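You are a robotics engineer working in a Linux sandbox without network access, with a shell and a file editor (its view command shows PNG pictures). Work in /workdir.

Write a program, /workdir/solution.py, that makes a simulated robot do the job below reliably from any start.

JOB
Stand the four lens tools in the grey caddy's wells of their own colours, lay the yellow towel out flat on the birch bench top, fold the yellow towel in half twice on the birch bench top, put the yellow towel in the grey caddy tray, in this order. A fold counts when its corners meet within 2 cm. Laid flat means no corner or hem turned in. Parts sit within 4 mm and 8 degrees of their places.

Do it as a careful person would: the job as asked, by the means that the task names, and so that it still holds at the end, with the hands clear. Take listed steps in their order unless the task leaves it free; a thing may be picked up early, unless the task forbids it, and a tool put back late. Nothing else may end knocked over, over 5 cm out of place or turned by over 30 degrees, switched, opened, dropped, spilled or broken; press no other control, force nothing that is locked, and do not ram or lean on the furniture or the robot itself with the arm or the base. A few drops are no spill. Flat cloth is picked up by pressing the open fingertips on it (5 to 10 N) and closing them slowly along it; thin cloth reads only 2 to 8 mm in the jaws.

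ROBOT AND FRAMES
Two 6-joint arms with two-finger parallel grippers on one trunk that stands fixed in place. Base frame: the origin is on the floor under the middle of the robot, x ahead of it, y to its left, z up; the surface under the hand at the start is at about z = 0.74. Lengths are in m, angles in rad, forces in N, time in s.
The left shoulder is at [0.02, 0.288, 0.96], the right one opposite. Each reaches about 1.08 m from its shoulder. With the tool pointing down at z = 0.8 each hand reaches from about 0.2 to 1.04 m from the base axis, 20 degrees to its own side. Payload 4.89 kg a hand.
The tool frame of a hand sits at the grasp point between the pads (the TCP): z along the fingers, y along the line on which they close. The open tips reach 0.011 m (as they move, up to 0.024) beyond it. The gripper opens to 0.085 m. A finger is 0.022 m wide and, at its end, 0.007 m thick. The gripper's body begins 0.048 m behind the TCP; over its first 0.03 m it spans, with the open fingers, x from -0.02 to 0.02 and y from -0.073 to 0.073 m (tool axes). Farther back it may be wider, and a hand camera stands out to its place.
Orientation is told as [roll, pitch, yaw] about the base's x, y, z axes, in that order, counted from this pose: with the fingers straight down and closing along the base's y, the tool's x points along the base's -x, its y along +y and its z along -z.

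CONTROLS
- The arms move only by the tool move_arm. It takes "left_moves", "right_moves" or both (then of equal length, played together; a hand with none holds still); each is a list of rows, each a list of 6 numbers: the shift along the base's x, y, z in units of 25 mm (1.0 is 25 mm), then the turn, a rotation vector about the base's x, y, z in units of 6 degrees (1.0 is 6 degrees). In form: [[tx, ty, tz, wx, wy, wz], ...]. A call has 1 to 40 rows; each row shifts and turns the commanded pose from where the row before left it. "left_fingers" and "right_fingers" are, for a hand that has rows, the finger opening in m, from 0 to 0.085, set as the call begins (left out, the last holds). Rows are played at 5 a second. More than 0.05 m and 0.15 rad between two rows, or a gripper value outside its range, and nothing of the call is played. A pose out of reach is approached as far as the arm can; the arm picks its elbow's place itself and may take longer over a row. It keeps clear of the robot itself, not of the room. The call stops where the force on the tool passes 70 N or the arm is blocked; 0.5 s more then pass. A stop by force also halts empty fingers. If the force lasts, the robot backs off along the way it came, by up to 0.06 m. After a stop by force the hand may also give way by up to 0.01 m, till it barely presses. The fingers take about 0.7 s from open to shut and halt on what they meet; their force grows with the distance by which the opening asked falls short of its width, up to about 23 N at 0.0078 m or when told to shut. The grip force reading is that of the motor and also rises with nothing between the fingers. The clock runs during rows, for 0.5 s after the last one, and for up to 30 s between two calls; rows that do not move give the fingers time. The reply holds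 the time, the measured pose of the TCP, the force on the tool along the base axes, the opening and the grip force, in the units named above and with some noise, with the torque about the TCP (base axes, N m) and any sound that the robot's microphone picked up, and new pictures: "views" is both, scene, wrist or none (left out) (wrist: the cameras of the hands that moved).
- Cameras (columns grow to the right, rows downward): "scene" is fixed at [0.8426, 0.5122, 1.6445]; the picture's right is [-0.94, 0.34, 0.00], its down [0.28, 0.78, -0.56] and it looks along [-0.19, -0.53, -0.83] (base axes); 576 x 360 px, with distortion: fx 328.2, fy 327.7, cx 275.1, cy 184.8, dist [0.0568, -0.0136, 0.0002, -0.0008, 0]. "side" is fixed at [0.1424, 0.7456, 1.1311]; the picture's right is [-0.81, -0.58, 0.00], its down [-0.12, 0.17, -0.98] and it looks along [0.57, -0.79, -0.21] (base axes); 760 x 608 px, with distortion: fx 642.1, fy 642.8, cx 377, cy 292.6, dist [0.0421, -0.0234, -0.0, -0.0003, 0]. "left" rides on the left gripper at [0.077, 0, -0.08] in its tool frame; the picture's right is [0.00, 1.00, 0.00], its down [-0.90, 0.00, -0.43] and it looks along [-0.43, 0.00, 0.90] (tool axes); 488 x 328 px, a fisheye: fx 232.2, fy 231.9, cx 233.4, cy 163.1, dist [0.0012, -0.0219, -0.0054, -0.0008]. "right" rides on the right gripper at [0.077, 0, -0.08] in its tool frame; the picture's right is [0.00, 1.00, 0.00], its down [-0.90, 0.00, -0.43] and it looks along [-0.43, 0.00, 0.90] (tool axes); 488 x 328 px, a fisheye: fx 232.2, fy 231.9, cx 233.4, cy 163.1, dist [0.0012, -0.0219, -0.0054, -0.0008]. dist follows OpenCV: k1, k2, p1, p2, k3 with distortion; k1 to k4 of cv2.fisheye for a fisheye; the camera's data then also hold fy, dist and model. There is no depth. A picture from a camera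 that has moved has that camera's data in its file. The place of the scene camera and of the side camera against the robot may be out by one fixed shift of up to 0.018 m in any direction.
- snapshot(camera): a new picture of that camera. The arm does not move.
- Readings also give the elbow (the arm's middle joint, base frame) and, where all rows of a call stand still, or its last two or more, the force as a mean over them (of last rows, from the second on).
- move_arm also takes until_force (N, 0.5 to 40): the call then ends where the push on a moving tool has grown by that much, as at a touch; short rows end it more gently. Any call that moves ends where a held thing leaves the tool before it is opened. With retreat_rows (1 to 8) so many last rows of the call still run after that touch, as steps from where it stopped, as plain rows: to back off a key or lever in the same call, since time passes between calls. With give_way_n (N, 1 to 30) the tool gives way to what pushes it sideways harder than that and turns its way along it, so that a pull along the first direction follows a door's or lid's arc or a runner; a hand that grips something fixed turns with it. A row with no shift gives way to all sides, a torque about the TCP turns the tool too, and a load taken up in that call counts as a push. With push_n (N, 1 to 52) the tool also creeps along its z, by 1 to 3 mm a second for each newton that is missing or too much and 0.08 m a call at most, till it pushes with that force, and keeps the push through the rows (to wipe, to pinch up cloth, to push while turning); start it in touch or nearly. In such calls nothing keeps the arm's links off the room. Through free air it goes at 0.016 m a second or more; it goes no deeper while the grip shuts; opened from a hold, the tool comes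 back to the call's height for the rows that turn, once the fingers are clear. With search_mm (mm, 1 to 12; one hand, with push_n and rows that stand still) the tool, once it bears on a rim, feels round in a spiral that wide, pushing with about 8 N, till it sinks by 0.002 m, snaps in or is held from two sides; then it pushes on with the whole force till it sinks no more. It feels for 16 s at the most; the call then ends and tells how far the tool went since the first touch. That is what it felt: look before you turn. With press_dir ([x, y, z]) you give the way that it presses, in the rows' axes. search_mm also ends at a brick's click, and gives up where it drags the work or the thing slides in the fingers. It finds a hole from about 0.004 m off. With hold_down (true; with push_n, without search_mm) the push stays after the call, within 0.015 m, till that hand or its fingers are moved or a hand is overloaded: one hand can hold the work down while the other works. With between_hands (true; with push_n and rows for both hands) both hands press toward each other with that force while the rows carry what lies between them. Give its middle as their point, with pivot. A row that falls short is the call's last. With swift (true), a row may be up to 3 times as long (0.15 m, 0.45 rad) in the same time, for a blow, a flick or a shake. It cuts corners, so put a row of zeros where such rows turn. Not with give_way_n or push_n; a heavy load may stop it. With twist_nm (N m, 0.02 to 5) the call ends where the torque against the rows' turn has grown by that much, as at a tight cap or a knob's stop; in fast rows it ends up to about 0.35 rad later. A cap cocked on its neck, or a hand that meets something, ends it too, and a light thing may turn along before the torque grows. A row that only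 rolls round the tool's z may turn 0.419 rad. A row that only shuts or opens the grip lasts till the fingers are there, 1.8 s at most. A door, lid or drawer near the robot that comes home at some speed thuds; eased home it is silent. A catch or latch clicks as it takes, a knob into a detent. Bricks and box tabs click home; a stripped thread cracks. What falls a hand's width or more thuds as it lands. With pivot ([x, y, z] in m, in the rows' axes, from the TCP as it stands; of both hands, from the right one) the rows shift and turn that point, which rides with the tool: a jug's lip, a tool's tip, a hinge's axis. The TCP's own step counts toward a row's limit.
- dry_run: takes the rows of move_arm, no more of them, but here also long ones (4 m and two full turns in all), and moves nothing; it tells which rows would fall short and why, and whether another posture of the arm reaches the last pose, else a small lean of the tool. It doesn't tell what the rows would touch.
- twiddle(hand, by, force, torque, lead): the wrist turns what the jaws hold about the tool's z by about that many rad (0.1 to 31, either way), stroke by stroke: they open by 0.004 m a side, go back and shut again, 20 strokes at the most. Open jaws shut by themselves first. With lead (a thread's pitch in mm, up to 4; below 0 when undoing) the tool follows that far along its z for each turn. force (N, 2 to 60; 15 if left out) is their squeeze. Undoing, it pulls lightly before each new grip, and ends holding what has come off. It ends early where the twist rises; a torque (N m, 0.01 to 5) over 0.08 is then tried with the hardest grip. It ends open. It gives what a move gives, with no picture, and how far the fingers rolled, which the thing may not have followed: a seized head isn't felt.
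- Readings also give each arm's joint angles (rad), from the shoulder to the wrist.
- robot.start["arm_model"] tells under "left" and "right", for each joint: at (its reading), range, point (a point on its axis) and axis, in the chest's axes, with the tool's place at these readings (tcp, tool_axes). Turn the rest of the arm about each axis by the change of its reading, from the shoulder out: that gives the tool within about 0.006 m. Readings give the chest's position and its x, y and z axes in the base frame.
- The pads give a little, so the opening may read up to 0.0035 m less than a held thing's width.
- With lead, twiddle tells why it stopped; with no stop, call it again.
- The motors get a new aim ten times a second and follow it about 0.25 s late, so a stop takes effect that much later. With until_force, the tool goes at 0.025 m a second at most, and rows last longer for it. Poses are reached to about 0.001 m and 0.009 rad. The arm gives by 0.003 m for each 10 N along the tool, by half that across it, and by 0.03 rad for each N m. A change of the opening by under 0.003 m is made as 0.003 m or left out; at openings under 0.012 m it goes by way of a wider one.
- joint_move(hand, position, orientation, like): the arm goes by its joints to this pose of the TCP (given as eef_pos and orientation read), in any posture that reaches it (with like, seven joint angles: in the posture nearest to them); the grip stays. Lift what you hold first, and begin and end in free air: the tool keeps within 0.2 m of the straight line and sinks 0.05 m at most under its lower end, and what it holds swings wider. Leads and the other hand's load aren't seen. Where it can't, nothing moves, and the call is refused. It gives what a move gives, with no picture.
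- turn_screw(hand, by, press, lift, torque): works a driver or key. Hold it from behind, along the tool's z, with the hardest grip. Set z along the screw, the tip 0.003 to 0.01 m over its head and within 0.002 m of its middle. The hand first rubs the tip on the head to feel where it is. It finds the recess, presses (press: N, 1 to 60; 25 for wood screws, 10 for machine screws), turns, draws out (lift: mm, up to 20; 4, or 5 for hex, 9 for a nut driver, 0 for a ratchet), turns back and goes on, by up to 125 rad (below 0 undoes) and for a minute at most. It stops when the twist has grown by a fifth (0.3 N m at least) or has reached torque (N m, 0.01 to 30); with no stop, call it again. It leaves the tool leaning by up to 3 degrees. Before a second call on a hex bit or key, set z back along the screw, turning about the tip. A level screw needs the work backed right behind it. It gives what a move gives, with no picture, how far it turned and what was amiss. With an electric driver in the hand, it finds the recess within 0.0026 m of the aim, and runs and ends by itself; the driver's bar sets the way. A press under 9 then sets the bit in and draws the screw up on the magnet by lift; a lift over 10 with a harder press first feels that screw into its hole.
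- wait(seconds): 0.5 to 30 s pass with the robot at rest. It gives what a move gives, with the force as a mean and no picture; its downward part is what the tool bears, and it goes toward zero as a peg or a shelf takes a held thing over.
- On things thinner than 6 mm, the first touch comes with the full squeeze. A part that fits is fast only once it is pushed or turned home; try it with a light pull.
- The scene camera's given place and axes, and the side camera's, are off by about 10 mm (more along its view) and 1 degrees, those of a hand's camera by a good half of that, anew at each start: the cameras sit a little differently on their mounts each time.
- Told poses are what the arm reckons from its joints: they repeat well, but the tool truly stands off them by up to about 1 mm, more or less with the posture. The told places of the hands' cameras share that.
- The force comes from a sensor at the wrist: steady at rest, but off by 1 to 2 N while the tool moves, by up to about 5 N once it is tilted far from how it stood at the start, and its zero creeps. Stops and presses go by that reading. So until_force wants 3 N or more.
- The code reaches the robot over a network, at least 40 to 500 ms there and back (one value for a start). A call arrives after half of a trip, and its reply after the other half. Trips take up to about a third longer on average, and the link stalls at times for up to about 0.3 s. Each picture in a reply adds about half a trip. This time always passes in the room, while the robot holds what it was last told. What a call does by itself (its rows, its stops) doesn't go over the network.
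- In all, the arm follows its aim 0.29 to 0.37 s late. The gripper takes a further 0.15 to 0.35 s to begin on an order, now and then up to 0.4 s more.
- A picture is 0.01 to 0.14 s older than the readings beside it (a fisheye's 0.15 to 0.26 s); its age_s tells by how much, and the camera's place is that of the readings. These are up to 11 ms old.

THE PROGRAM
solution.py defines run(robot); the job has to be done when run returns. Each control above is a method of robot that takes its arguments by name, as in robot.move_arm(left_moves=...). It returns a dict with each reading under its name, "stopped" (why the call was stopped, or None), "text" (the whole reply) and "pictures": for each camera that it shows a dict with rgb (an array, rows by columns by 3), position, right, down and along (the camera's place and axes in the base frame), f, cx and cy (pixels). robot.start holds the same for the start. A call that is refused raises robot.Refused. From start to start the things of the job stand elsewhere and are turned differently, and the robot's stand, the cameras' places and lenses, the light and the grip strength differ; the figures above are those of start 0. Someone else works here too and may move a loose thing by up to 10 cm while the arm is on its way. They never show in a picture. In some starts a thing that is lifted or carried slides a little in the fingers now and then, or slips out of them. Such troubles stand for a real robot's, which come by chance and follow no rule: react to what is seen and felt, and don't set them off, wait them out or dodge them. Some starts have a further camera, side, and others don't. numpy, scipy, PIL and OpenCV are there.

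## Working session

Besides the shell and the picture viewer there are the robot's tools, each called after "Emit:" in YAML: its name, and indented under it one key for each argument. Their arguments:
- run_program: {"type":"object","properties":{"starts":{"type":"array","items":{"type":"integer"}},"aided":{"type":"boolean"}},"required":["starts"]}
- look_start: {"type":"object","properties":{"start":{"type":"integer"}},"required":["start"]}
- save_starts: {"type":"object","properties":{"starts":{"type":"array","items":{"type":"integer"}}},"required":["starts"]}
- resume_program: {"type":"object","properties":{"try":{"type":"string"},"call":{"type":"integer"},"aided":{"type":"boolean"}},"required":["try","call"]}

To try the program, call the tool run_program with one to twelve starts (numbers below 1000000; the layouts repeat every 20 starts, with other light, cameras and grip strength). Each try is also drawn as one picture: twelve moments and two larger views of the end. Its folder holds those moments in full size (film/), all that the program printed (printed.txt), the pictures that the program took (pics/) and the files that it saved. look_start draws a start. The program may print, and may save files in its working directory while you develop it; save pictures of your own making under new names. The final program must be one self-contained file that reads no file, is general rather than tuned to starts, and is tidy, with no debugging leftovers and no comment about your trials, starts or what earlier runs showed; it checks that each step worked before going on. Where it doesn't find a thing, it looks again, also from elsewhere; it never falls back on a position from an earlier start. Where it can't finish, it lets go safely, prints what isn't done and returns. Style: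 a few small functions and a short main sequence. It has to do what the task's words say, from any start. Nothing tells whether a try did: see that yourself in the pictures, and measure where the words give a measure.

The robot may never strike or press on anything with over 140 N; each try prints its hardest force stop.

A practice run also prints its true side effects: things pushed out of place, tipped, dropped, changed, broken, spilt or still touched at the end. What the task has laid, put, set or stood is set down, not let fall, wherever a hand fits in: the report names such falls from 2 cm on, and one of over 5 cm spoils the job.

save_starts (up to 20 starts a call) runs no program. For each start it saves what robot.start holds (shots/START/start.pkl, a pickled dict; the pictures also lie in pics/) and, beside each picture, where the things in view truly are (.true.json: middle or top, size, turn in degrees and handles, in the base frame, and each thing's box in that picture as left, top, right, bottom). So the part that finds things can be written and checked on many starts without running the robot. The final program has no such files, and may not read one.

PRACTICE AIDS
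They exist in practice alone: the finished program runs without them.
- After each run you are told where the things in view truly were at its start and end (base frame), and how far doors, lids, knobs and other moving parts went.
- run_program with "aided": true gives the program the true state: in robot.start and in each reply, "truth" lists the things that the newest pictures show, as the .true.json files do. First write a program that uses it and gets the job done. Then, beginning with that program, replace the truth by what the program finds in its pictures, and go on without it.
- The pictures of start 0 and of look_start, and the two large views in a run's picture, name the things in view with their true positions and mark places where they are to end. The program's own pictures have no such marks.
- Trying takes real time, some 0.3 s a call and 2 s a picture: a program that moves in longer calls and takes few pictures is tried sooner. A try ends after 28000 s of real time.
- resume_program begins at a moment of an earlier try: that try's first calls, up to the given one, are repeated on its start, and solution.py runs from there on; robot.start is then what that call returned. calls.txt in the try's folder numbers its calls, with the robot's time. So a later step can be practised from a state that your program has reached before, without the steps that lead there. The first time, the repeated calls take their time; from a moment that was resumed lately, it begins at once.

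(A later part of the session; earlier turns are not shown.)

Emit:
run_program:
  starts: [44,45,46,47,48,49,50,51,52,53,54,55]
  aided: true

```text
start 44: the program ran to its end; ended at 476 s after 177 calls; force stops 0; side effects: none; picture: runs/025_start44/film.png
truly, at the start (base frame, m): blue spray bottle middle [0.556, -0.333, 0.787], turned -176.0 degrees; red blower middle [0.569, -0.17, 0.796], turned -176.0 degrees; green swab tube middle [0.551, -0.411, 0.78], turned -61.0 degrees; orange brush middle [0.593, -0.272, 0.781], turned -114.0 degrees; yellow towel middle [0.723, 0.033, 0.758], its own corners [[0.747, 0.05, 0.741], [0.834, 0.033, 0.756], [0.656, -0.053, 0.741], [0.617, 0.054, 0.741]], 28% lying open; birch bench top top [0.852, 0.2, 0.74], turned -90.0 degrees; grey caddy tray top [0.795, -0.3, 0.744], turned -90.0 degrees; grey caddy middle [0.767, -0.3, 0.753], turned -90.0 degrees; teal t-shirt middle [0.742, 0.413, 0.784], its own corners (two of the hem, then the upper outer ends) [[0.648, 0.405, 0.743], [0.752, 0.431, 0.742], [0.661, 0.284, 0.752], [0.673, 0.472, 0.741]], the middle of its top edge [0.852, 0.381, 0.745], 12% lying open
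truly, at the end (base frame, m): blue spray bottle middle [0.655, -0.216, 0.791], turned -176.0 degrees; red blower middle [0.654, -0.277, 0.8], turned 140.0 degrees; green swab tube middle [0.655, -0.337, 0.784], turned -106.0 degrees; orange brush middle [0.654, -0.388, 0.785], turned -114.0 degrees; yellow towel middle [0.65, 0.07, 0.741], its own corners [[0.805, 0.227, 0.741], [0.497, 0.226, 0.754], [0.492, -0.084, 0.738], [0.78, -0.058, 0.741]], 100% lying open; birch bench top top [0.852, 0.2, 0.74], turned -90.0 degrees; grey caddy tray top [0.795, -0.3, 0.744], turned -90.0 degrees; grey caddy middle [0.767, -0.3, 0.753], turned -90.0 degrees

start 45: the program ran to its end; ended at 481 s after 187 calls; force stops 0; side effects: none; picture: runs/025_start45/film.png
truly, at the start (base frame, m): blue spray bottle middle [0.499, -0.359, 0.787], turned -147.0 degrees; red blower middle [0.517, -0.24, 0.796], turned -113.0 degrees; green swab tube middle [0.529, -0.421, 0.78], turned -19.0 degrees; orange brush middle [0.545, -0.307, 0.781], turned -71.0 degrees; yellow towel middle [0.67, 0.032, 0.76], its own corners [[0.704, 0.076, 0.741], [0.78, 0.033, 0.76], [0.614, -0.056, 0.741], [0.579, 0.068, 0.741]], 28% lying open; birch bench top top [0.802, 0.15, 0.74], turned -90.0 degrees; grey caddy tray top [0.745, -0.35, 0.744], turned -90.0 degrees; grey caddy middle [0.717, -0.35, 0.753], turned -90.0 degrees; teal t-shirt middle [0.692, 0.363, 0.784], its own corners (two of the hem, then the upper outer ends) [[0.598, 0.355, 0.743], [0.702, 0.381, 0.742], [0.611, 0.234, 0.752], [0.623, 0.422, 0.741]], the middle of its top edge [0.802, 0.331, 0.745], 12% lying open
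truly, at the end (base frame, m): blue spray bottle middle [0.604, -0.267, 0.791], turned -147.0 degrees; red blower middle [0.605, -0.326, 0.8], turned -158.0 degrees; green swab tube middle [0.605, -0.386, 0.784], turned -49.0 degrees; orange brush middle [0.604, -0.438, 0.785], turned -57.0 degrees; yellow towel middle [0.582, 0.018, 0.739], its own corners [[0.433, 0.169, 0.72], [0.731, 0.168, 0.757], [0.732, -0.137, 0.749], [0.431, -0.125, 0.723]], 95% lying open; birch bench top top [0.802, 0.15, 0.74], turned -90.0 degrees; grey caddy tray top [0.745, -0.35, 0.744], turned -90.0 degrees; grey caddy middle [0.717, -0.35, 0.753], turned -90.0 degrees

start 46: the program ran to its end; ended at 423 s after 178 calls; force stops 0; side effects: none; picture: runs/025_start46/film.png
truly, at the start (base frame, m): blue spray bottle middle [0.492, -0.369, 0.787], turned 42.0 degrees; red blower middle [0.525, -0.203, 0.796], turned 33.0 degrees; green swab tube middle [0.49, -0.42, 0.78], turned 91.0 degrees; orange brush middle [0.54, -0.318, 0.781], turned -95.0 degrees; yellow towel middle [0.718, 0.05, 0.76], its own corners [[0.724, 0.072, 0.741], [0.812, 0.044, 0.741], [0.651, -0.032, 0.741], [0.612, 0.084, 0.742]], 27% lying open; birch bench top top [0.802, 0.2, 0.74], turned -90.0 degrees; grey caddy tray top [0.745, -0.3, 0.744], turned -90.0 degrees; grey caddy middle [0.717, -0.3, 0.753], turned -90.0 degrees
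truly, at the end (base frame, m): blue spray bottle middle [0.603, -0.215, 0.791], turned 42.0 degrees; red blower middle [0.604, -0.275, 0.8], turned -12.0 degrees; green swab tube middle [0.49, -0.421, 0.78], turned 89.0 degrees; orange brush middle [0.605, -0.388, 0.785], turned -95.0 degrees; yellow towel middle [0.621, 0.058, 0.741], its own corners [[0.481, 0.229, 0.742], [0.787, 0.196, 0.741], [0.758, -0.112, 0.741], [0.48, -0.062, 0.757]], 99% lying open; birch bench top top [0.802, 0.2, 0.74], turned -90.0 degrees; grey caddy tray top [0.745, -0.3, 0.744], turned -90.0 degrees; grey caddy middle [0.717, -0.3, 0.753], turned -90.0 degrees

start 47: the program ran to its end; ended at 423 s after 156 calls; force stops 0; side effects: none; picture: runs/025_start47/film.png
truly, at the start (base frame, m): blue spray bottle middle [0.64, -0.453, 0.787], turned -164.0 degrees; red blower middle [0.596, -0.245, 0.796], turned -165.0 degrees; green swab tube middle [0.58, -0.427, 0.78], turned 161.0 degrees; orange brush middle [0.636, -0.33, 0.781], turned -130.0 degrees; yellow towel middle [0.738, 0.058, 0.758], its own corners [[0.756, 0.068, 0.741], [0.841, 0.018, 0.758], [0.65, -0.002, 0.741], [0.621, 0.106, 0.741]], 28% lying open; birch bench top top [0.902, 0.15, 0.74], turned -90.0 degrees; grey caddy tray top [0.845, -0.35, 0.744], turned -90.0 degrees; teal t-shirt middle [0.792, 0.363, 0.784], its own corners (two of the hem, then the upper outer ends) [[0.698, 0.355, 0.743], [0.802, 0.381, 0.742], [0.711, 0.234, 0.752], [0.723, 0.422, 0.741]], the middle of its top edge [0.902, 0.331, 0.745], 12% lying open; grey caddy middle [0.817, -0.35, 0.753], turned -90.0 degrees
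truly, at the end (base frame, m): blue spray bottle middle [0.705, -0.265, 0.791], turned -164.0 degrees; red blower middle [0.704, -0.325, 0.8], turned -121.0 degrees; green swab tube middle [0.704, -0.387, 0.784], turned 116.0 degrees; orange brush middle [0.705, -0.438, 0.785], turned -130.0 degrees; yellow towel middle [0.686, 0.03, 0.743], its own corners [[0.841, -0.121, 0.741], [0.614, -0.121, 0.757], [0.594, 0.165, 0.782], [0.81, 0.184, 0.741]], 81% lying open; birch bench top top [0.902, 0.15, 0.74], turned -90.0 degrees; grey caddy tray top [0.845, -0.35, 0.744], turned -90.0 degrees; grey caddy middle [0.817, -0.35, 0.753], turned -90.0 degrees

start 48: the program ran to its end; ended at 476 s after 158 calls; force stops 0; side effects: none; picture: runs/025_start48/film.png
truly, at the start (base frame, m): blue spray bottle middle [0.616, -0.183, 0.787], turned 16.0 degrees; red blower middle [0.58, 0.147, 0.796], turned 15.0 degrees; green swab tube middle [0.636, -0.287, 0.78], turned -158.0 degrees; orange brush middle [0.598, -0.082, 0.781], turned -56.0 degrees; yellow towel middle [0.769, 0.213, 0.759], its own corners [[0.795, 0.225, 0.745], [0.88, 0.222, 0.757], [0.708, 0.121, 0.741], [0.647, 0.192, 0.741]], 26% lying open; birch bench top top [0.902, 0.35, 0.74], turned -90.0 degrees; grey caddy tray top [0.845, -0.15, 0.744], turned -90.0 degrees; grey caddy middle [0.817, -0.15, 0.753], turned -90.0 degrees; teal t-shirt middle [0.791, 0.563, 0.784], its own corners (two of the hem, then the upper outer ends) [[0.698, 0.555, 0.743], [0.802, 0.581, 0.742], [0.711, 0.434, 0.752], [0.723, 0.622, 0.741]], the middle of its top edge [0.902, 0.531, 0.745], 12% lying open
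truly, at the end (base frame, m): blue spray bottle middle [0.703, -0.065, 0.791], turned 16.0 degrees; red blower middle [0.705, -0.127, 0.8], turned -31.0 degrees; green swab tube middle [0.704, -0.185, 0.784], turned -113.0 degrees; orange brush middle [0.704, -0.238, 0.785], turned -56.0 degrees; yellow towel middle [0.716, 0.233, 0.742], its own corners [[0.556, 0.383, 0.742], [0.806, 0.391, 0.741], [0.82, 0.078, 0.741], [0.575, 0.083, 0.75]], 87% lying open; birch bench top top [0.902, 0.35, 0.74], turned -90.0 degrees; grey caddy tray top [0.845, -0.15, 0.744], turned -90.0 degrees; grey caddy middle [0.817, -0.15, 0.753], turned -90.0 degrees

start 49: the program ran to its end; ended at 421 s after 146 calls; force stops 0; side effects: none; picture: runs/025_start49/film.png
truly, at the start (base frame, m): blue spray bottle middle [0.629, -0.163, 0.787], turned 62.0 degrees; red blower middle [0.636, -0.044, 0.796], turned 4.0 degrees; green swab tube middle [0.669, -0.275, 0.78], turned -94.0 degrees; orange brush middle [0.646, -0.096, 0.781], turned -94.0 degrees; yellow towel middle [0.849, 0.174, 0.756], its own corners [[0.881, 0.179, 0.741], [0.942, 0.126, 0.746], [0.766, 0.16, 0.741], [0.747, 0.225, 0.741]], 28% lying open; birch bench top top [0.952, 0.3, 0.74], turned -90.0 degrees; grey caddy tray top [0.895, -0.2, 0.744], turned -90.0 degrees; teal t-shirt middle [0.841, 0.513, 0.784], its own corners (two of the hem, then the upper outer ends) [[0.748, 0.505, 0.743], [0.852, 0.531, 0.742], [0.761, 0.384, 0.752], [0.773, 0.572, 0.741]], the middle of its top edge [0.952, 0.481, 0.745], 12% lying open; grey caddy middle [0.867, -0.2, 0.753], turned -90.0 degrees
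truly, at the end (base frame, m): blue spray bottle middle [0.753, -0.115, 0.791], turned 62.0 degrees; red blower middle [0.755, -0.175, 0.8], turned -39.0 degrees; green swab tube middle [0.755, -0.235, 0.784], turned -49.0 degrees; orange brush middle [0.754, -0.287, 0.785], turned -94.0 degrees; yellow towel middle [0.778, 0.177, 0.742], its own corners [[0.67, 0.323, 0.759], [0.869, 0.338, 0.741], [0.878, 0.031, 0.741], [0.671, 0.03, 0.764]], 79% lying open; birch bench top top [0.952, 0.3, 0.74], turned -90.0 degrees; grey caddy tray top [0.895, -0.2, 0.744], turned -90.0 degrees; grey caddy middle [0.867, -0.2, 0.753], turned -90.0 degrees

start 50: the program ran to its end; ended at 437 s after 179 calls; force stops 0; side effects: none; picture: runs/025_start50/film.png
truly, at the start (base frame, m): blue spray bottle middle [0.482, -0.062, 0.787], turned -42.0 degrees; red blower middle [0.512, -0.243, 0.796], turned -138.0 degrees; green swab tube middle [0.581, -0.303, 0.78], turned 119.0 degrees; orange brush middle [0.521, -0.114, 0.781], turned -93.0 degrees; yellow towel middle [0.641, 0.178, 0.757], its own corners [[0.675, 0.184, 0.741], [0.739, 0.126, 0.746], [0.539, 0.121, 0.741], [0.573, 0.253, 0.741]], 29% lying open; birch bench top top [0.802, 0.35, 0.74], turned -90.0 degrees; grey caddy tray top [0.745, -0.15, 0.744], turned -90.0 degrees; grey caddy middle [0.717, -0.15, 0.753], turned -90.0 degrees; teal t-shirt middle [0.691, 0.563, 0.784], its own corners (two of the hem, then the upper outer ends) [[0.598, 0.555, 0.743], [0.702, 0.581, 0.742], [0.611, 0.434, 0.752], [0.623, 0.622, 0.741]], the middle of its top edge [0.802, 0.531, 0.745], 12% lying open
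truly, at the end (base frame, m): blue spray bottle middle [0.605, -0.067, 0.791], turned -42.0 degrees; red blower middle [0.604, -0.126, 0.8], turned 176.0 degrees; green swab tube middle [0.604, -0.187, 0.784], turned 149.0 degrees; orange brush middle [0.605, -0.238, 0.785], turned -138.0 degrees; yellow towel middle [0.605, 0.227, 0.742], its own corners [[0.763, 0.076, 0.746], [0.527, 0.076, 0.75], [0.512, 0.362, 0.773], [0.731, 0.384, 0.753]], 83% lying open; birch bench top top [0.802, 0.35, 0.74], turned -90.0 degrees; grey caddy tray top [0.745, -0.15, 0.744], turned -90.0 degrees; grey caddy middle [0.717, -0.15, 0.753], turned -90.0 degrees

start 51: the program ran to its end; ended at 424 s after 152 calls; force stops 0; side effects: none; picture: runs/025_start51/film.png
truly, at the start (base frame, m): blue spray bottle middle [0.567, -0.275, 0.787], turned -147.0 degrees; red blower middle [0.552, -0.123, 0.796], turned -146.0 degrees; green swab tube middle [0.559, -0.367, 0.78], turned 118.0 degrees; orange brush middle [0.576, -0.215, 0.781], turned -69.0 degrees; yellow towel middle [0.66, 0.114, 0.758], its own corners [[0.68, 0.129, 0.741], [0.761, 0.083, 0.744], [0.555, 0.069, 0.741], [0.585, 0.177, 0.742]], 25% lying open; birch bench top top [0.852, 0.25, 0.74], turned -90.0 degrees; grey caddy tray top [0.795, -0.25, 0.744], turned -90.0 degrees; grey caddy middle [0.767, -0.25, 0.753], turned -90.0 degrees
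truly, at the end (base frame, m): blue spray bottle middle [0.655, -0.166, 0.791], turned -146.0 degrees; red blower middle [0.655, -0.227, 0.8], turned 169.0 degrees; green swab tube middle [0.655, -0.286, 0.784], turned 163.0 degrees; orange brush middle [0.654, -0.339, 0.785], turned -68.0 degrees; yellow towel middle [0.681, 0.127, 0.744], its own corners [[0.775, 0.28, 0.741], [0.807, -0.025, 0.741], [0.531, -0.012, 0.748], [0.536, 0.242, 0.75]], 78% lying open; birch bench top top [0.852, 0.25, 0.74], turned -90.0 degrees; grey caddy tray top [0.795, -0.25, 0.744], turned -90.0 degrees; grey caddy middle [0.767, -0.25, 0.753], turned -90.0 degrees

start 52: the program ran to its end; ended at 425 s after 156 calls; force stops 0; side effects: none; picture: runs/025_start52/film.png
truly, at the start (base frame, m): blue spray bottle middle [0.636, -0.338, 0.787], turned -2.0 degrees; red blower middle [0.602, -0.072, 0.796], turned -89.0 degrees; green swab tube middle [0.633, -0.249, 0.78], turned -162.0 degrees; orange brush middle [0.624, -0.15, 0.781], turned -59.0 degrees; yellow towel middle [0.742, 0.198, 0.759], its own corners [[0.767, 0.215, 0.741], [0.849, 0.204, 0.758], [0.697, 0.101, 0.741], [0.665, 0.23, 0.742]], 24% lying open; birch bench top top [0.903, 0.3, 0.74], turned -90.0 degrees; grey caddy tray top [0.845, -0.2, 0.744], turned -90.0 degrees; teal t-shirt middle [0.792, 0.513, 0.784], its own corners (two of the hem, then the upper outer ends) [[0.698, 0.505, 0.743], [0.802, 0.531, 0.742], [0.711, 0.384, 0.752], [0.723, 0.572, 0.741]], the middle of its top edge [0.902, 0.481, 0.745], 12% lying open; grey caddy middle [0.817, -0.2, 0.753], turned -90.0 degrees
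truly, at the end (base frame, m): blue spray bottle middle [0.703, -0.115, 0.791], turned -2.0 degrees; red blower middle [0.704, -0.175, 0.8], turned -45.0 degrees; green swab tube middle [0.704, -0.235, 0.784], turned 153.0 degrees; orange brush middle [0.705, -0.287, 0.785], turned -59.0 degrees; yellow towel middle [0.715, 0.19, 0.744], its own corners [[0.866, 0.338, 0.741], [0.624, 0.323, 0.743], [0.605, 0.047, 0.744], [0.806, 0.039, 0.743]], 76% lying open; birch bench top top [0.903, 0.3, 0.74], turned -90.0 degrees; grey caddy tray top [0.845, -0.2, 0.744], turned -90.0 degrees; grey caddy middle [0.817, -0.2, 0.753], turned -90.0 degrees

start 53: the program ran to its end; ended at 422 s after 172 calls; force stops 0; side effects: none; picture: runs/025_start53/film.png
truly, at the start (base frame, m): blue spray bottle middle [0.558, -0.304, 0.787], turned 125.0 degrees; red blower middle [0.545, 0.035, 0.796], turned 28.0 degrees; green swab tube middle [0.626, -0.359, 0.78], turned -171.0 degrees; orange brush middle [0.547, -0.11, 0.781], turned -106.0 degrees; yellow towel middle [0.677, 0.148, 0.76], its own corners [[0.706, 0.153, 0.741], [0.783, 0.115, 0.749], [0.581, 0.117, 0.741], [0.59, 0.189, 0.741]], 27% lying open; birch bench top top [0.853, 0.3, 0.74], turned -90.0 degrees; grey caddy tray top [0.795, -0.2, 0.744], turned -90.0 degrees; grey caddy middle [0.767, -0.2, 0.753], turned -90.0 degrees
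truly, at the end (base frame, m): blue spray bottle middle [0.654, -0.116, 0.791], turned 125.0 degrees; red blower middle [0.655, -0.176, 0.8], turned 78.0 degrees; green swab tube middle [0.654, -0.237, 0.784], turned 144.0 degrees; orange brush middle [0.653, -0.288, 0.785], turned -90.0 degrees; yellow towel middle [0.611, 0.146, 0.736], its own corners [[0.783, 0.275, 0.741], [0.542, 0.251, 0.745], [0.483, 0.026, 0.665], [0.71, 0.004, 0.741]], 85% lying open; birch bench top top [0.853, 0.3, 0.74], turned -90.0 degrees; grey caddy tray top [0.795, -0.2, 0.744], turned -90.0 degrees; grey caddy middle [0.767, -0.2, 0.753], turned -90.0 degrees

start 54: the program ran to its end; ended at 431 s after 171 calls; force stops 0; side effects: none; picture: runs/025_start54/film.png
truly, at the start (base frame, m): blue spray bottle middle [0.629, -0.335, 0.787], turned 26.0 degrees; red blower middle [0.588, -0.146, 0.796], turned -107.0 degrees; green swab tube middle [0.638, -0.419, 0.78], turned -53.0 degrees; orange brush middle [0.618, -0.242, 0.781], turned -84.0 degrees; yellow towel middle [0.813, -0.007, 0.758], its own corners [[0.84, 0.01, 0.741], [0.925, -0.008, 0.766], [0.756, -0.092, 0.741], [0.688, 0.024, 0.742]], 31% lying open; birch bench top top [0.902, 0.2, 0.74], turned -90.0 degrees; grey caddy tray top [0.845, -0.3, 0.744], turned -90.0 degrees; teal t-shirt middle [0.792, 0.413, 0.784], its own corners (two of the hem, then the upper outer ends) [[0.698, 0.405, 0.743], [0.802, 0.431, 0.742], [0.711, 0.284, 0.752], [0.723, 0.472, 0.741]], the middle of its top edge [0.902, 0.381, 0.745], 12% lying open; grey caddy middle [0.817, -0.3, 0.753], turned -90.0 degrees
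truly, at the end (base frame, m): blue spray bottle middle [0.703, -0.215, 0.791], turned 27.0 degrees; red blower middle [0.704, -0.276, 0.8], turned -62.0 degrees; green swab tube middle [0.705, -0.335, 0.784], turned -9.0 degrees; orange brush middle [0.704, -0.387, 0.785], turned -83.0 degrees; yellow towel middle [0.72, 0.064, 0.742], its own corners [[0.621, 0.225, 0.744], [0.617, -0.07, 0.743], [0.846, -0.097, 0.741], [0.882, 0.198, 0.747]], 85% lying open; birch bench top top [0.902, 0.2, 0.74], turned -90.0 degrees; grey caddy tray top [0.845, -0.3, 0.744], turned -90.0 degrees; grey caddy middle [0.817, -0.3, 0.753], turned -90.0 degrees

start 55: the program ran to its end; ended at 443 s after 150 calls; force stops 0; side effects: none; picture: runs/025_start55/film.png
truly, at the start (base frame, m): blue spray bottle middle [0.539, 0.073, 0.787], turned 121.0 degrees; red blower middle [0.566, -0.055, 0.796], turned -99.0 degrees; green swab tube middle [0.547, -0.256, 0.78], turned -64.0 degrees; orange brush middle [0.588, -0.157, 0.781], turned -117.0 degrees; yellow towel middle [0.761, 0.135, 0.757], its own corners [[0.784, 0.139, 0.741], [0.867, 0.099, 0.743], [0.645, 0.084, 0.741], [0.645, 0.186, 0.742]], 29% lying open; birch bench top top [0.852, 0.35, 0.74], turned -90.0 degrees; grey caddy tray top [0.795, -0.15, 0.744], turned -90.0 degrees; teal t-shirt middle [0.742, 0.563, 0.784], its own corners (two of the hem, then the upper outer ends) [[0.648, 0.555, 0.743], [0.752, 0.581, 0.742], [0.661, 0.434, 0.752], [0.673, 0.622, 0.741]], the middle of its top edge [0.852, 0.531, 0.745], 12% lying open; grey caddy middle [0.767, -0.15, 0.753], turned -90.0 degrees
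truly, at the end (base frame, m): blue spray bottle middle [0.654, -0.067, 0.791], turned 121.0 degrees; red blower middle [0.655, -0.127, 0.8], turned -144.0 degrees; green swab tube middle [0.655, -0.186, 0.784], turned -19.0 degrees; orange brush middle [0.655, -0.238, 0.785], turned -116.0 degrees; yellow towel middle [0.659, 0.227, 0.742], its own corners [[0.582, 0.378, 0.746], [0.577, 0.077, 0.747], [0.752, 0.074, 0.741], [0.752, 0.388, 0.747]], 75% lying open; birch bench top top [0.852, 0.35, 0.74], turned -90.0 degrees; grey caddy tray top [0.795, -0.15, 0.744], turned -90.0 degrees; grey caddy middle [0.767, -0.15, 0.753], turned -90.0 degrees
```

```bash
cd /workdir/runs; for s in 44 45 46 47 48 49 50 51 52 53 54 55; do echo "== $s"; grep -E "^(ROUND|FOLD|TRAY|GIVEUP|Trace)" 025_start$s/dbg.txt | sed -E "s/\{.*//" | cut -c1-170; done
```

```text
== 44
ROUND cover 0.27 False [0.1276, 0.2168, 0.1533, 0.1883] [0.0259, 0.0012, 0.0228, 0.026] [0.0491, 0.3702] 
ROUND cover 0.52 False [0.2261, 0.2282, 0.274, 0.1869] [0.0015, 0.0062, 0.0109, 0.0096] [0.0491, 0.3702] 
ROUND cover 0.83 False [0.323, 0.2665, 0.2592, 0.2957] [0.0131, 0.0167, 0.005, 0.001] [0.0491, 0.3702] 
ROUND cover 0.90 False [0.3177, 0.3041, 0.2816, 0.2848] [0.0085, 0.017, 0.0178, 0.0013] [0.0491, 0.3702] 
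ROUND cover 0.81 False [0.2786, 0.2921, 0.285, 0.273] [0.0039, 0.008, 0.0326, 0.0124] [0.0491, 0.3702] 
ROUND cover 0.83 False [0.3113, 0.2596, 0.3062, 0.2649] [0.0052, 0.022, 0.0045, 0.0026] [0.0491, 0.3702] 
ROUND cover 0.93 False [0.3119, 0.3117, 0.307, 0.2798] [0.0045, 0.0241, 0.0149, 0.0032] [0.0491, 0.3702] 
ROUND cover 0.99 False [0.3153, 0.3119, 0.3114, 0.3059] [0.0037, 0.021, 0.0083, 0.0012] [0.0441, 0.3652] 
GIVEUP time
== 45
ROUND cover 0.27 False [0.1523, 0.1875, 0.1468, 0.1639] [0.0309, 0.0043, 0.0051, 0.0085] [0.0493, 0.37] 
ROUND cover 0.72 False [0.312, 0.2636, 0.3135, 0.1945] [0.0037, 0.0089, 0.0197, 0.004] [0.0543, 0.37] 
ROUND cover 0.86 False [0.3126, 0.2573, 0.3092, 0.279] [0.0098, 0.0041, 0.0021, 0.0018] [0.0493, 0.37] 
ROUND cover 0.88 False [0.324, 0.2946, 0.2831, 0.292] [0.0111, 0.0125, 0.0485, 0.0129] [0.0493, 0.37] 
ROUND cover 0.84 False [0.3171, 0.282, 0.2961, 0.251] [0.0078, 0.0073, 0.0018, 0.0022] [0.0493, 0.37] 
ROUND cover 0.88 False [0.3174, 0.2903, 0.3096, 0.2585] [0.0059, 0.0048, 0.0035, 0.0025] [0.0493, 0.37] 
ROUND cover 0.86 False [0.3161, 0.2701, 0.3135, 0.2642] [0.0121, 0.006, 0.0016, 0.0021] [0.0493, 0.37] 
ROUND cover 0.90 False [0.3175, 0.2845, 0.309, 0.2755] [0.0135, 0.0049, 0.0134, 0.0019] [0.0493, 0.37] 
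ROUND cover 0.90 False [0.318, 0.285, 0.3091, 0.2808] [0.0088, 0.005, 0.0076, 0.0065] [0.0493, 0.37] 
GIVEUP time
== 46
ROUND cover 0.27 False [0.1345, 0.2389, 0.1801, 0.1309] [0.0038, 0.0174, 0.0274, 0.0077] [0.044, 0.374] 
ROUND cover 0.84 False [0.2907, 0.2208, 0.3178, 0.3275] [0.0039, 0.0042, 0.0022, 0.0211] [0.044, 0.374] 
ROUND cover 0.85 False [0.3133, 0.2859, 0.3094, 0.2488] [0.0071, 0.0105, 0.0057, 0.0014] [0.044, 0.374] 
ROUND cover 0.82 False [0.3163, 0.2196, 0.3149, 0.3081] [0.0078, 0.0084, 0.0126, 0.0372] [0.044, 0.374] 
ROUND cover 0.96 False [0.3161, 0.3199, 0.31, 0.2986] [0.0045, 0.017, 0.0103, 0.0515] [0.044, 0.374] 
ROUND cover 0.99 False [0.3133, 0.3096, 0.3171, 0.3079] [0.0018, 0.0171, 0.0077, 0.0186] [0.044, 0.374] 
ROUND cover 1.00 False [0.3149, 0.3098, 0.3161, 0.3096] [0.0013, 0.016, 0.0057, 0.008] [0.044, 0.374] 
ROUND cover 0.88 False [0.3179, 0.2611, 0.3136, 0.2812] [0.0131, 0.006, 0.0041, 0.0009] [0.044, 0.374] 
ROUND cover 1.00 False [0.317, 0.3081, 0.3143, 0.3154] [0.0128, 0.0069, 0.0239, 0.001] [0.044, 0.374] 
GIVEUP time
== 47
ROUND cover 0.28 False [0.126, 0.1982, 0.1593, 0.1795] [0.0065, 0.0053, 0.0083, 0.0043] [0.0443, 0.3751] 
ROUND cover 0.49 False [0.3459, 0.2591, 0.3349, 0.1019] [0.0423, 0.0035, 0.0055, 0.0044] [0.0443, 0.3701] 
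ROUND cover 0.86 False [0.3169, 0.2679, 0.3119, 0.2631] [0.003, 0.0049, 0.002, 0.0012] [0.0443, 0.3751] 
ROUND cover 0.79 False [0.3175, 0.2307, 0.2966, 0.2834] [0.0072, 0.0046, 0.0145, 0.0195] [0.0443, 0.3751] 
ROUND cover 0.84 False [0.3188, 0.2672, 0.3025, 0.2609] [0.0122, 0.0069, 0.0022, 0.0044] [0.0443, 0.3751] 
ROUND cover 0.85 False [0.3175, 0.2722, 0.3184, 0.2473] [0.0076, 0.0025, 0.0067, 0.0021] [0.0443, 0.3751] 
ROUND cover 0.82 False [0.3185, 0.26, 0.3141, 0.2451] [0.0082, 0.0027, 0.0024, 0.0014] [0.0443, 0.3751] 
ROUND cover 0.82 False [0.3228, 0.2717, 0.2912, 0.2555] [0.0181, 0.009, 0.0023, 0.0011] [0.0443, 0.3751] 
GIVEUP time
== 48
ROUND cover 0.24 False [0.0772, 0.2193, 0.1713, 0.1554] [0.0018, 0.0014, 0.0231, 0.0048] [0.049, 0.3743] 
ROUND cover 0.63 False [0.2825, 0.3305, 0.2764, 0.157] [0.0353, 0.0174, 0.0283, 0.002] [0.049, 0.3743] 
ROUND cover 0.81 False [0.31, 0.2364, 0.3113, 0.2705] [0.0048, 0.004, 0.0032, 0.0033] [0.049, 0.3743] 
ROUND cover 0.86 False [0.316, 0.2862, 0.3006, 0.2591] [0.0077, 0.0037, 0.0099, 0.0056] [0.049, 0.3693] 
ROUND cover 0.80 False [0.3117, 0.2478, 0.3144, 0.2469] [0.0026, 0.003, 0.0008, 0.0035] [0.049, 0.3743] 
ROUND cover 0.85 False [0.3147, 0.2678, 0.2988, 0.2763] [0.0024, 0.0059, 0.0049, 0.006] [0.049, 0.3743] 
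ROUND cover 0.88 False [0.3145, 0.2714, 0.3108, 0.2755] [0.0007, 0.0027, 0.0036, 0.0071] [0.049, 0.3693] 
GIVEUP time
== 49
ROUND cover 0.28 False [0.1487, 0.2359, 0.1454, 0.1834] [0.0352, 0.0084, 0.0282, 0.0013] [0.0542, 0.3702] 
ROUND cover 0.28 False [0.1762, 0.1472, 0.1322, 0.3056] [0.0583, 0.0089, 0.0161, 0.0104] [0.0542, 0.3702] 
ROUND cover 0.61 False [0.3395, 0.116, 0.3227, 0.3109] [0.0123, 0.0252, 0.0101, 0.0455] [0.0492, 0.3652] 
ROUND cover 0.86 False [0.3147, 0.2661, 0.3143, 0.2634] [0.0015, 0.0027, 0.0024, 0.0014] [0.0542, 0.3702] 
ROUND cover 0.97 False [0.3189, 0.3021, 0.2996, 0.3083] [0.0016, 0.0066, 0.011, 0.0018] [0.0492, 0.3652] 
ROUND cover 0.97 False [0.3172, 0.3051, 0.3009, 0.3078] [0.0005, 0.006, 0.0111, 0.0014] [0.0492, 0.3702] 
ROUND cover 0.80 False [0.3096, 0.2489, 0.3145, 0.2534] [0.0069, 0.0028, 0.0091, 0.0015] [0.0492, 0.3602] 
GIVEUP time
== 50
ROUND cover 0.28 False [0.118, 0.2043, 0.1577, 0.1987] [0.0191, 0.0018, 0.0075, 0.0218] [0.0443, 0.3749] 
ROUND cover 0.45 False [0.1474, 0.2613, 0.4432, 0.1632] [0.0254, 0.0047, 0.018, 0.0534] [0.0443, 0.3749] 
ROUND cover 0.93 False [0.3141, 0.2796, 0.3142, 0.2948] [0.004, 0.0024, 0.0018, 0.0081] [0.0443, 0.3749] 
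ROUND cover 0.86 False [0.3181, 0.2678, 0.3073, 0.2686] [0.0099, 0.0048, 0.0033, 0.0008] [0.0443, 0.3749] 
ROUND cover 1.01 False [0.3177, 0.3223, 0.3133, 0.3085] [0.0084, 0.0039, 0.0124, 0.0068] [0.0443, 0.3649] 
ROUND cover 0.96 False [0.3179, 0.2909, 0.3099, 0.3092] [0.0114, 0.0033, 0.0052, 0.0153] [0.0443, 0.3749] 
ROUND cover 0.85 False [0.3144, 0.2617, 0.3132, 0.2672] [0.0067, 0.0051, 0.0008, 0.0066] [0.0443, 0.3749] 
ROUND cover 0.84 False [0.3155, 0.2472, 0.3115, 0.2825] [0.0086, 0.003, 0.0009, 0.0303] [0.0443, 0.3749] 
ROUND cover 0.84 False [0.3173, 0.2676, 0.3056, 0.2575] [0.0097, 0.0038, 0.0028, 0.0043] [0.0443, 0.3749] 
GIVEUP time
== 51
ROUND cover 0.24 False [0.1181, 0.2117, 0.1242, 0.1738] [0.0029, 0.0061, 0.0063, 0.0165] [0.0448, 0.3748] 
ROUND cover 0.77 False [0.3365, 0.3666, 0.3367, 0.1813] [0.0287, 0.0035, 0.0577, 0.0095] [0.0448, 0.3698] 
ROUND cover 0.83 False [0.3038, 0.2909, 0.3017, 0.2437] [0.012, 0.0091, 0.0066, 0.0009] [0.0448, 0.3748] 
ROUND cover 0.84 False [0.2979, 0.3401, 0.3173, 0.2273] [0.0089, 0.0106, 0.0726, 0.0039] [0.0448, 0.3698] 
ROUND cover 0.22 False [0.1061, 0.2045, 0.1371, 0.2202] [0.0134, 0.0343, 0.0137, 0.0141] [0.0448, 0.3698] 
ROUND cover 0.53 False [0.3369, 0.2874, 0.3051, 0.1237] [0.057, 0.0118, 0.0024, 0.0153] [0.0498, 0.3698] 
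ROUND cover 0.78 False [0.3145, 0.2716, 0.2399, 0.288] [0.0143, 0.0163, 0.0117, 0.0118] [0.0448, 0.3698] 
GIVEUP time
== 52
ROUND cover 0.24 False [0.1442, 0.1754, 0.1203, 0.1824] [0.0261, 0.0109, 0.0033, 0.0249] [0.0494, 0.3696] 
ROUND cover 0.77 False [0.3151, 0.3515, 0.347, 0.1578] [0.0074, 0.0073, 0.041, 0.0034] [0.0444, 0.3646] 
ROUND cover 0.77 False [0.3107, 0.2137, 0.3098, 0.2771] [0.0058, 0.0043, 0.0041, 0.0064] [0.0494, 0.3696] 
ROUND cover 0.87 False [0.3168, 0.2472, 0.3126, 0.3026] [0.0202, 0.0157, 0.0009, 0.0027] [0.0494, 0.3696] 
ROUND cover 0.99 False [0.3163, 0.2958, 0.3137, 0.3278] [0.02, 0.0152, 0.0128, 0.0046] [0.0494, 0.3696] 
ROUND cover 0.99 False [0.31, 0.3049, 0.3179, 0.3181] [0.0148, 0.0106, 0.0049, 0.0039] [0.0494, 0.3746] 
ROUND cover 0.79 False [0.3185, 0.2299, 0.317, 0.2503] [0.0065, 0.0009, 0.004, 0.0028] [0.0494, 0.3696] 
GIVEUP time
== 53
ROUND cover 0.26 False [0.1531, 0.2205, 0.1329, 0.1729] [0.0286, 0.0018, 0.0182, 0.0146] [0.0489, 0.375] 
ROUND cover 0.77 False [0.2732, 0.3372, 0.3385, 0.1877] [0.0217, 0.0035, 0.0305, 0.0066] [0.0489, 0.375] 
ROUND cover 0.85 False [0.3138, 0.2675, 0.3121, 0.2673] [0.006, 0.0247, 0.0003, 0.0017] [0.0489, 0.375] 
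ROUND cover 0.90 False [0.3147, 0.2848, 0.3138, 0.2797] [0.006, 0.023, 0.0045, 0.0026] [0.0489, 0.375] 
ROUND cover 0.94 False [0.3196, 0.319, 0.3084, 0.2727] [0.0044, 0.0236, 0.0115, 0.0106] [0.0489, 0.375] 
ROUND cover 0.81 False [0.3155, 0.2338, 0.3078, 0.2775] [0.0085, 0.0125, 0.0008, 0.0003] [0.0489, 0.37] 
ROUND cover 0.80 False [0.314, 0.2346, 0.3152, 0.2644] [0.0063, 0.0283, 0.0023, 0.0011] [0.0489, 0.375] 
ROUND cover 0.81 False [0.3175, 0.2186, 0.3186, 0.2972] [0.0079, 0.0276, 0.0007, 0.0446] [0.0489, 0.375] 
GIVEUP time
== 54
ROUND cover 0.31 False [0.133, 0.202, 0.176, 0.201] [0.0432, 0.0032, 0.0143, 0.0116] [0.0438, 0.3753] 
ROUND cover 0.80 False [0.3133, 0.2239, 0.2899, 0.3007] [0.0097, 0.0077, 0.0034, 0.0154] [0.0488, 0.3703] 
ROUND cover 0.85 False [0.3165, 0.259, 0.3038, 0.2778] [0.0112, 0.0061, 0.0006, 0.0076] [0.0438, 0.3753] 
ROUND cover 0.97 False [0.3141, 0.3004, 0.3113, 0.3078] [0.0108, 0.0061, 0.0094, 0.0055] [0.0438, 0.3703] 
ROUND cover 0.57 False [0.3382, 0.3402, 0.3206, 0.0782] [0.0008, 0.0369, 0.0205, 0.0275] [0.0438, 0.3753] 
ROUND cover 0.98 False [0.3108, 0.2982, 0.3132, 0.3189] [0.009, 0.0045, 0.0107, 0.0172] [0.0488, 0.3703] 
ROUND cover 0.99 False [0.3126, 0.3131, 0.3129, 0.3132] [0.0071, 0.0071, 0.0111, 0.0173] [0.0438, 0.3703] 
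ROUND cover 0.87 False [0.2989, 0.3164, 0.2904, 0.26] [0.0046, 0.0111, 0.012, 0.0066] [0.0438, 0.3703] 
ROUND cover 0.85 False [0.3105, 0.2542, 0.3097, 0.2797] [0.0101, 0.0063, 0.0007, 0.0011] [0.0488, 0.3703] 
GIVEUP time
== 55
ROUND cover 0.28 False [0.1439, 0.2196, 0.1499, 0.1578] [0.0097, 0.0009, 0.009, 0.0051] [0.0447, 0.3747] 
ROUND cover 0.53 False [0.2091, 0.2904, 0.4591, 0.1168] [0.0099, 0.0063, 0.0445, 0.0333] [0.0397, 0.3747] 
ROUND cover 0.74 False [0.3184, 0.2367, 0.2186, 0.3188] [0.0251, 0.0179, 0.002, 0.0053] [0.0447, 0.3647] 
ROUND cover 0.84 False [0.3174, 0.2713, 0.3111, 0.2489] [0.0026, 0.0042, 0.0061, 0.0015] [0.0447, 0.3747] 
ROUND cover 0.88 False [0.3159, 0.2941, 0.3112, 0.2565] [0.0029, 0.004, 0.0133, 0.0021] [0.0447, 0.3747] 
ROUND cover 0.92 False [0.3153, 0.2853, 0.3168, 0.2777] [0.0017, 0.0034, 0.0044, 0.001] [0.0447, 0.3747] 
ROUND cover 0.77 False [0.3164, 0.2351, 0.3156, 0.2357] [0.0003, 0.0032, 0.0025, 0.0014] [0.0447, 0.3747] 
GIVEUP time
```

```bash
cd /workdir/runs; grep -vE "^#" 025_start46/dbg.txt | head -50 | cut -c1-220; cat ../dev/rounds.py
```

```text
      towel [[0.724, 0.072, 0.741], [0.812, 0.044, 0.741], [0.651, -0.032, 0.741], [0.612, 0.084, 0.742]] 0.804 0.27
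calibrated right 13 [-0.0027, -0.0052, 0.0008, 0.0013, 0.0015, 0.0095, 0.6045, -0.2993, 0.0066] 0.0808 0.3907
calibrated left 8 [-0.0199, -0.0107, 0.0057, -0.0017, 0.0065, -0.0127, 0.6045, -0.3017, 0.0066] 0.1325 0.3889
tools {'orange': (array([ 0.54170171, -0.31726421]), 0.803690493106842), 'green': (array([ 0.48805934, -0.38986106]), 0.33052653074264526), 'blue': (array([ 0.49343447, -0.36777418]), 0.6090155839920044), 'red': (array([
pick orange -0.0 [0.5392, -0.3173] 0.7386059165000916 False
carry orange 0 0.062
   well [-0.0003, 0.0] 0.9292199611663818
   touch 0.0032 0.0032
pick green 75.0 [0.4763, -0.3891] 0.0 False
inspect [0.0009, 0.0018, -0.0085] [0.0009, 0.0007, 0.007]
   feet [0.003, 0.004, -0.008, -0.01]
tools {'blue': (array([ 0.49350404, -0.36745914]), 0.6472968459129333), 'red': (array([ 0.52605465, -0.20188656]), 0.8695264458656311)}
pick blue -0.0 [0.4922, -0.3679] 0.5025843381881714 False
inspect [0.0006, 0.0013, -0.0175] [0.0, -0.0002, -0.0025]
   feet [0.003, 0.005, -0.008, -0.009]
tools {'blue': (array([ 0.49355631, -0.36619367]), 0.6361817121505737), 'red': (array([ 0.52621356, -0.20135632]), 0.838295578956604)}
pick blue -0.0 [0.4926, -0.3682] 0.5317515730857849 False
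inspect [-0.0002, -0.001, -0.0064] [-0.0001, 0.0, 0.0]
   feet [0.003, 0.005, -0.009, -0.01]
tools {'blue': (array([ 0.4935782, -0.3678971]), 0.6464695334434509), 'red': (array([ 0.52600524, -0.20195194]), 0.8639784455299377)}
pick blue -0.0 [0.4923, -0.3684] 0.48363444209098816 False
carry blue 0 0.062
   well [0.0002, -0.0004] 0.9363696575164795
   touch 0.0081 0.0021
pick red -0.0 [0.5257, -0.2023] 0.8166219592094421 False
carry red -45 0.062
   well [-0.0005, -0.0005] 0.9200227856636047
   touch 0.005 0.0
inspect [-0.0018, 0.0014, 0.0068] [0.0002, 0.0005, -0.0024]
   feet [0.002, 0.003, 0.001, -0.0]
ROUND cover 0.27 False [0.1345, 0.2389, 0.1801, 0.1309] [0.0038, 0.0174, 0.0274, 0.0077] [0.044, 0.374] {'sweep': 0.2, 'wipe': 0.04, 'level': 0.003, 'frame': 15, 'bias1': 0.0, 'inset1': 0.018, 'opening1': 0.045, 'force1'
   edge [0.002, -0.012] 0.40277973491712427
   edge [0.005, 0.0] 0.7743283207129154
      towel [[0.719, 0.076, 0.741], [0.832, 0.035, 0.744], [0.651, -0.032, 0.741], [0.611, 0.083, 0.742]] 0.795 0.28
      towel [[0.725, 0.072, 0.741], [0.835, 0.043, 0.755], [0.652, -0.053, 0.741], [0.606, 0.078, 0.742]] 0.791 0.28
PINCH 0 left o0.042 w0.0028/23 right o0.042 w0.0024/22
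      towel [[0.616, 0.166, 0.794], [0.662, 0.154, 1.075], [0.637, -0.02, 1.048], [0.635, -0.068, 0.861]] 1.103 0.12
   way -1 run-up 0.2 half 0.1046
      towel [[0.795, 0.201, 0.741], [0.556, 0.199, 0.761], [0.551, -0.02, 0.758], [0.728, -0.061, 0.741]] 0.77 0.7
      towel [[0.781, 0.216, 0.741], [0.502, 0.243, 0.741], [0.552, -0.009, 0.742], [0.729, -0.065, 0.741]] 0.764 0.79
      towel [[0.781, 0.216, 0.741], [0.48, 0.271, 0.741], [0.552, -0.01, 0.742], [0.729, -0.065, 0.741]] 0.763 0.82
ROUND cover 0.84 False [0.2907, 0.2208, 0.3178, 0.3275] [0.0039, 0.0042, 0.0022, 0.0211] [0.044, 0.374] {'sweep': 0.2, 'wipe': 0.02, 'level': 0.003, 'frame': 15, 'bias1': 0.0, 'inset1': 0.018, 'opening1': 0.045, 'force1'
   edge [0.003, -0.002] 0.7785386922355472
   edge [0.002, -0.002] 0.8447340841982754
      towel [[0.766, 0.205, 0.749], [0.49, 0.273, 0.742], [0.564, -0.011, 0.742], [0.717, -0.051, 0.749]] 0.763 0.83
PINCH 0 left o0.042 w0.0021/23 right o0.042 w0.0024/23
      towel [[0.622, 0.211, 1.09], [0.621, 0.247, 0.828], [0.6, -0.054, 0.803], [0.621, -0.062, 1.089]] 1.104 0.16
   way -1 run-up 0.2 half 0.1344
      towel [[0.518, 0.207, 0.745], [0.745, 0.256, 0.741], [0.783, -0.052, 0.741], [0.517, -0.059, 0.744]] 0.758 0.83
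      towel [[0.498, 0.219, 0.779], [0.724, 0.268, 0.741], [0.779, -0.038, 0.741], [0.523, -0.066, 0.749]] 0.779 0.84
import sys,pickle,glob; sys.path.insert(0,'..')
from mont import *
dbg=print; keep=lambda *a,**k:None
exec(''.join(open(f).read() for f in 'p1_core.py p2_rig.py p3_tools.py p4_cloth.py'.split()))
def topdown(v,c,half=0.26,res=0.002,z=0.003):
    a=np.arange(half,-half,-res); X,Y=np.meshgrid(c[0]+a,c[1]+a,indexing='ij')
    im=sample(np.ascontiguousarray(v.picture['rgb'][...,::-1]),v.project(np.dstack([X,Y,np.full(X.shape,TABLE+z)]))).copy()
    f=lambda p:(int(round((c[1]+half-p[1])/res)),int(round((c[0]+half-p[0])/res)))
    return im,f
def towel(st): return next((t for t in st.get('truth') or [] if t['name']=='yellow towel'),None)
def panels(run,half=0.23,res=0.002):
    L=pickle.load(open(run+'/log.pkl','rb')); out=[]; lab=[]; last=None
    m=[e for e in L if e['tag']=='mounts'][0]
    for e in L:
        if e['tag']=='pic' and 'left' in e['st']['pictures']: last=e
        if e['tag']=='plan':
            v=View(last['st']['pictures']['left'],m['mounts']['left']); o=e['outline']
            im,f=topdown(v,(o.max(0)+o.min(0))/2,half,res)
            t=towel(last['st'])
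            if t:
                for k,p in enumerate(t['own_corners']): cv2.circle(im,f(p),3,(0,0,255),1)
            for h,p in e['plans'].items():
                d=(p['rotation']@[0,p['opening']/2,0])[:2]; cv2.line(im,f(p['xy']-d),f(p['xy']+d),(255,0,0) if h=='left' else (0,140,0),2)
            out.append(im); lab.append('%s #%d %.2f/%.2f'%(run.split('start')[-1],last['n'],cover(o),t['lies_open'] if t else 0))
    return out,lab
if __name__=='__main__':
    runs=sorted(glob.glob('../runs/%s_start*'%sys.argv[1]),key=lambda r:int(r.split('start')[-1].split('_')[0]))
    if len(sys.argv)>2: runs=[r for r in runs if r.split('start')[-1] in sys.argv[2].split(',')]
    P=[panels(r) for r in runs]; P=[p for p in P if p[0]]; n=min(10,max(len(p[0]) for p in P)); ims=[];labs=[]
    for o,l in P:
        pad=(-len(o))%n; ims+=o+[np.zeros((9,9,3),np.uint8)]*pad; labs+=l+['']*pad
    mont(ims,'/tmp/a.png',n,float(sys.argv[3]) if len(sys.argv)>3 else 0.85,labs)
```

```bash
cd /workdir/dev; python3 rounds.py 025 44,45,47,48,50,55 0.9
```

```text
(no output)
```

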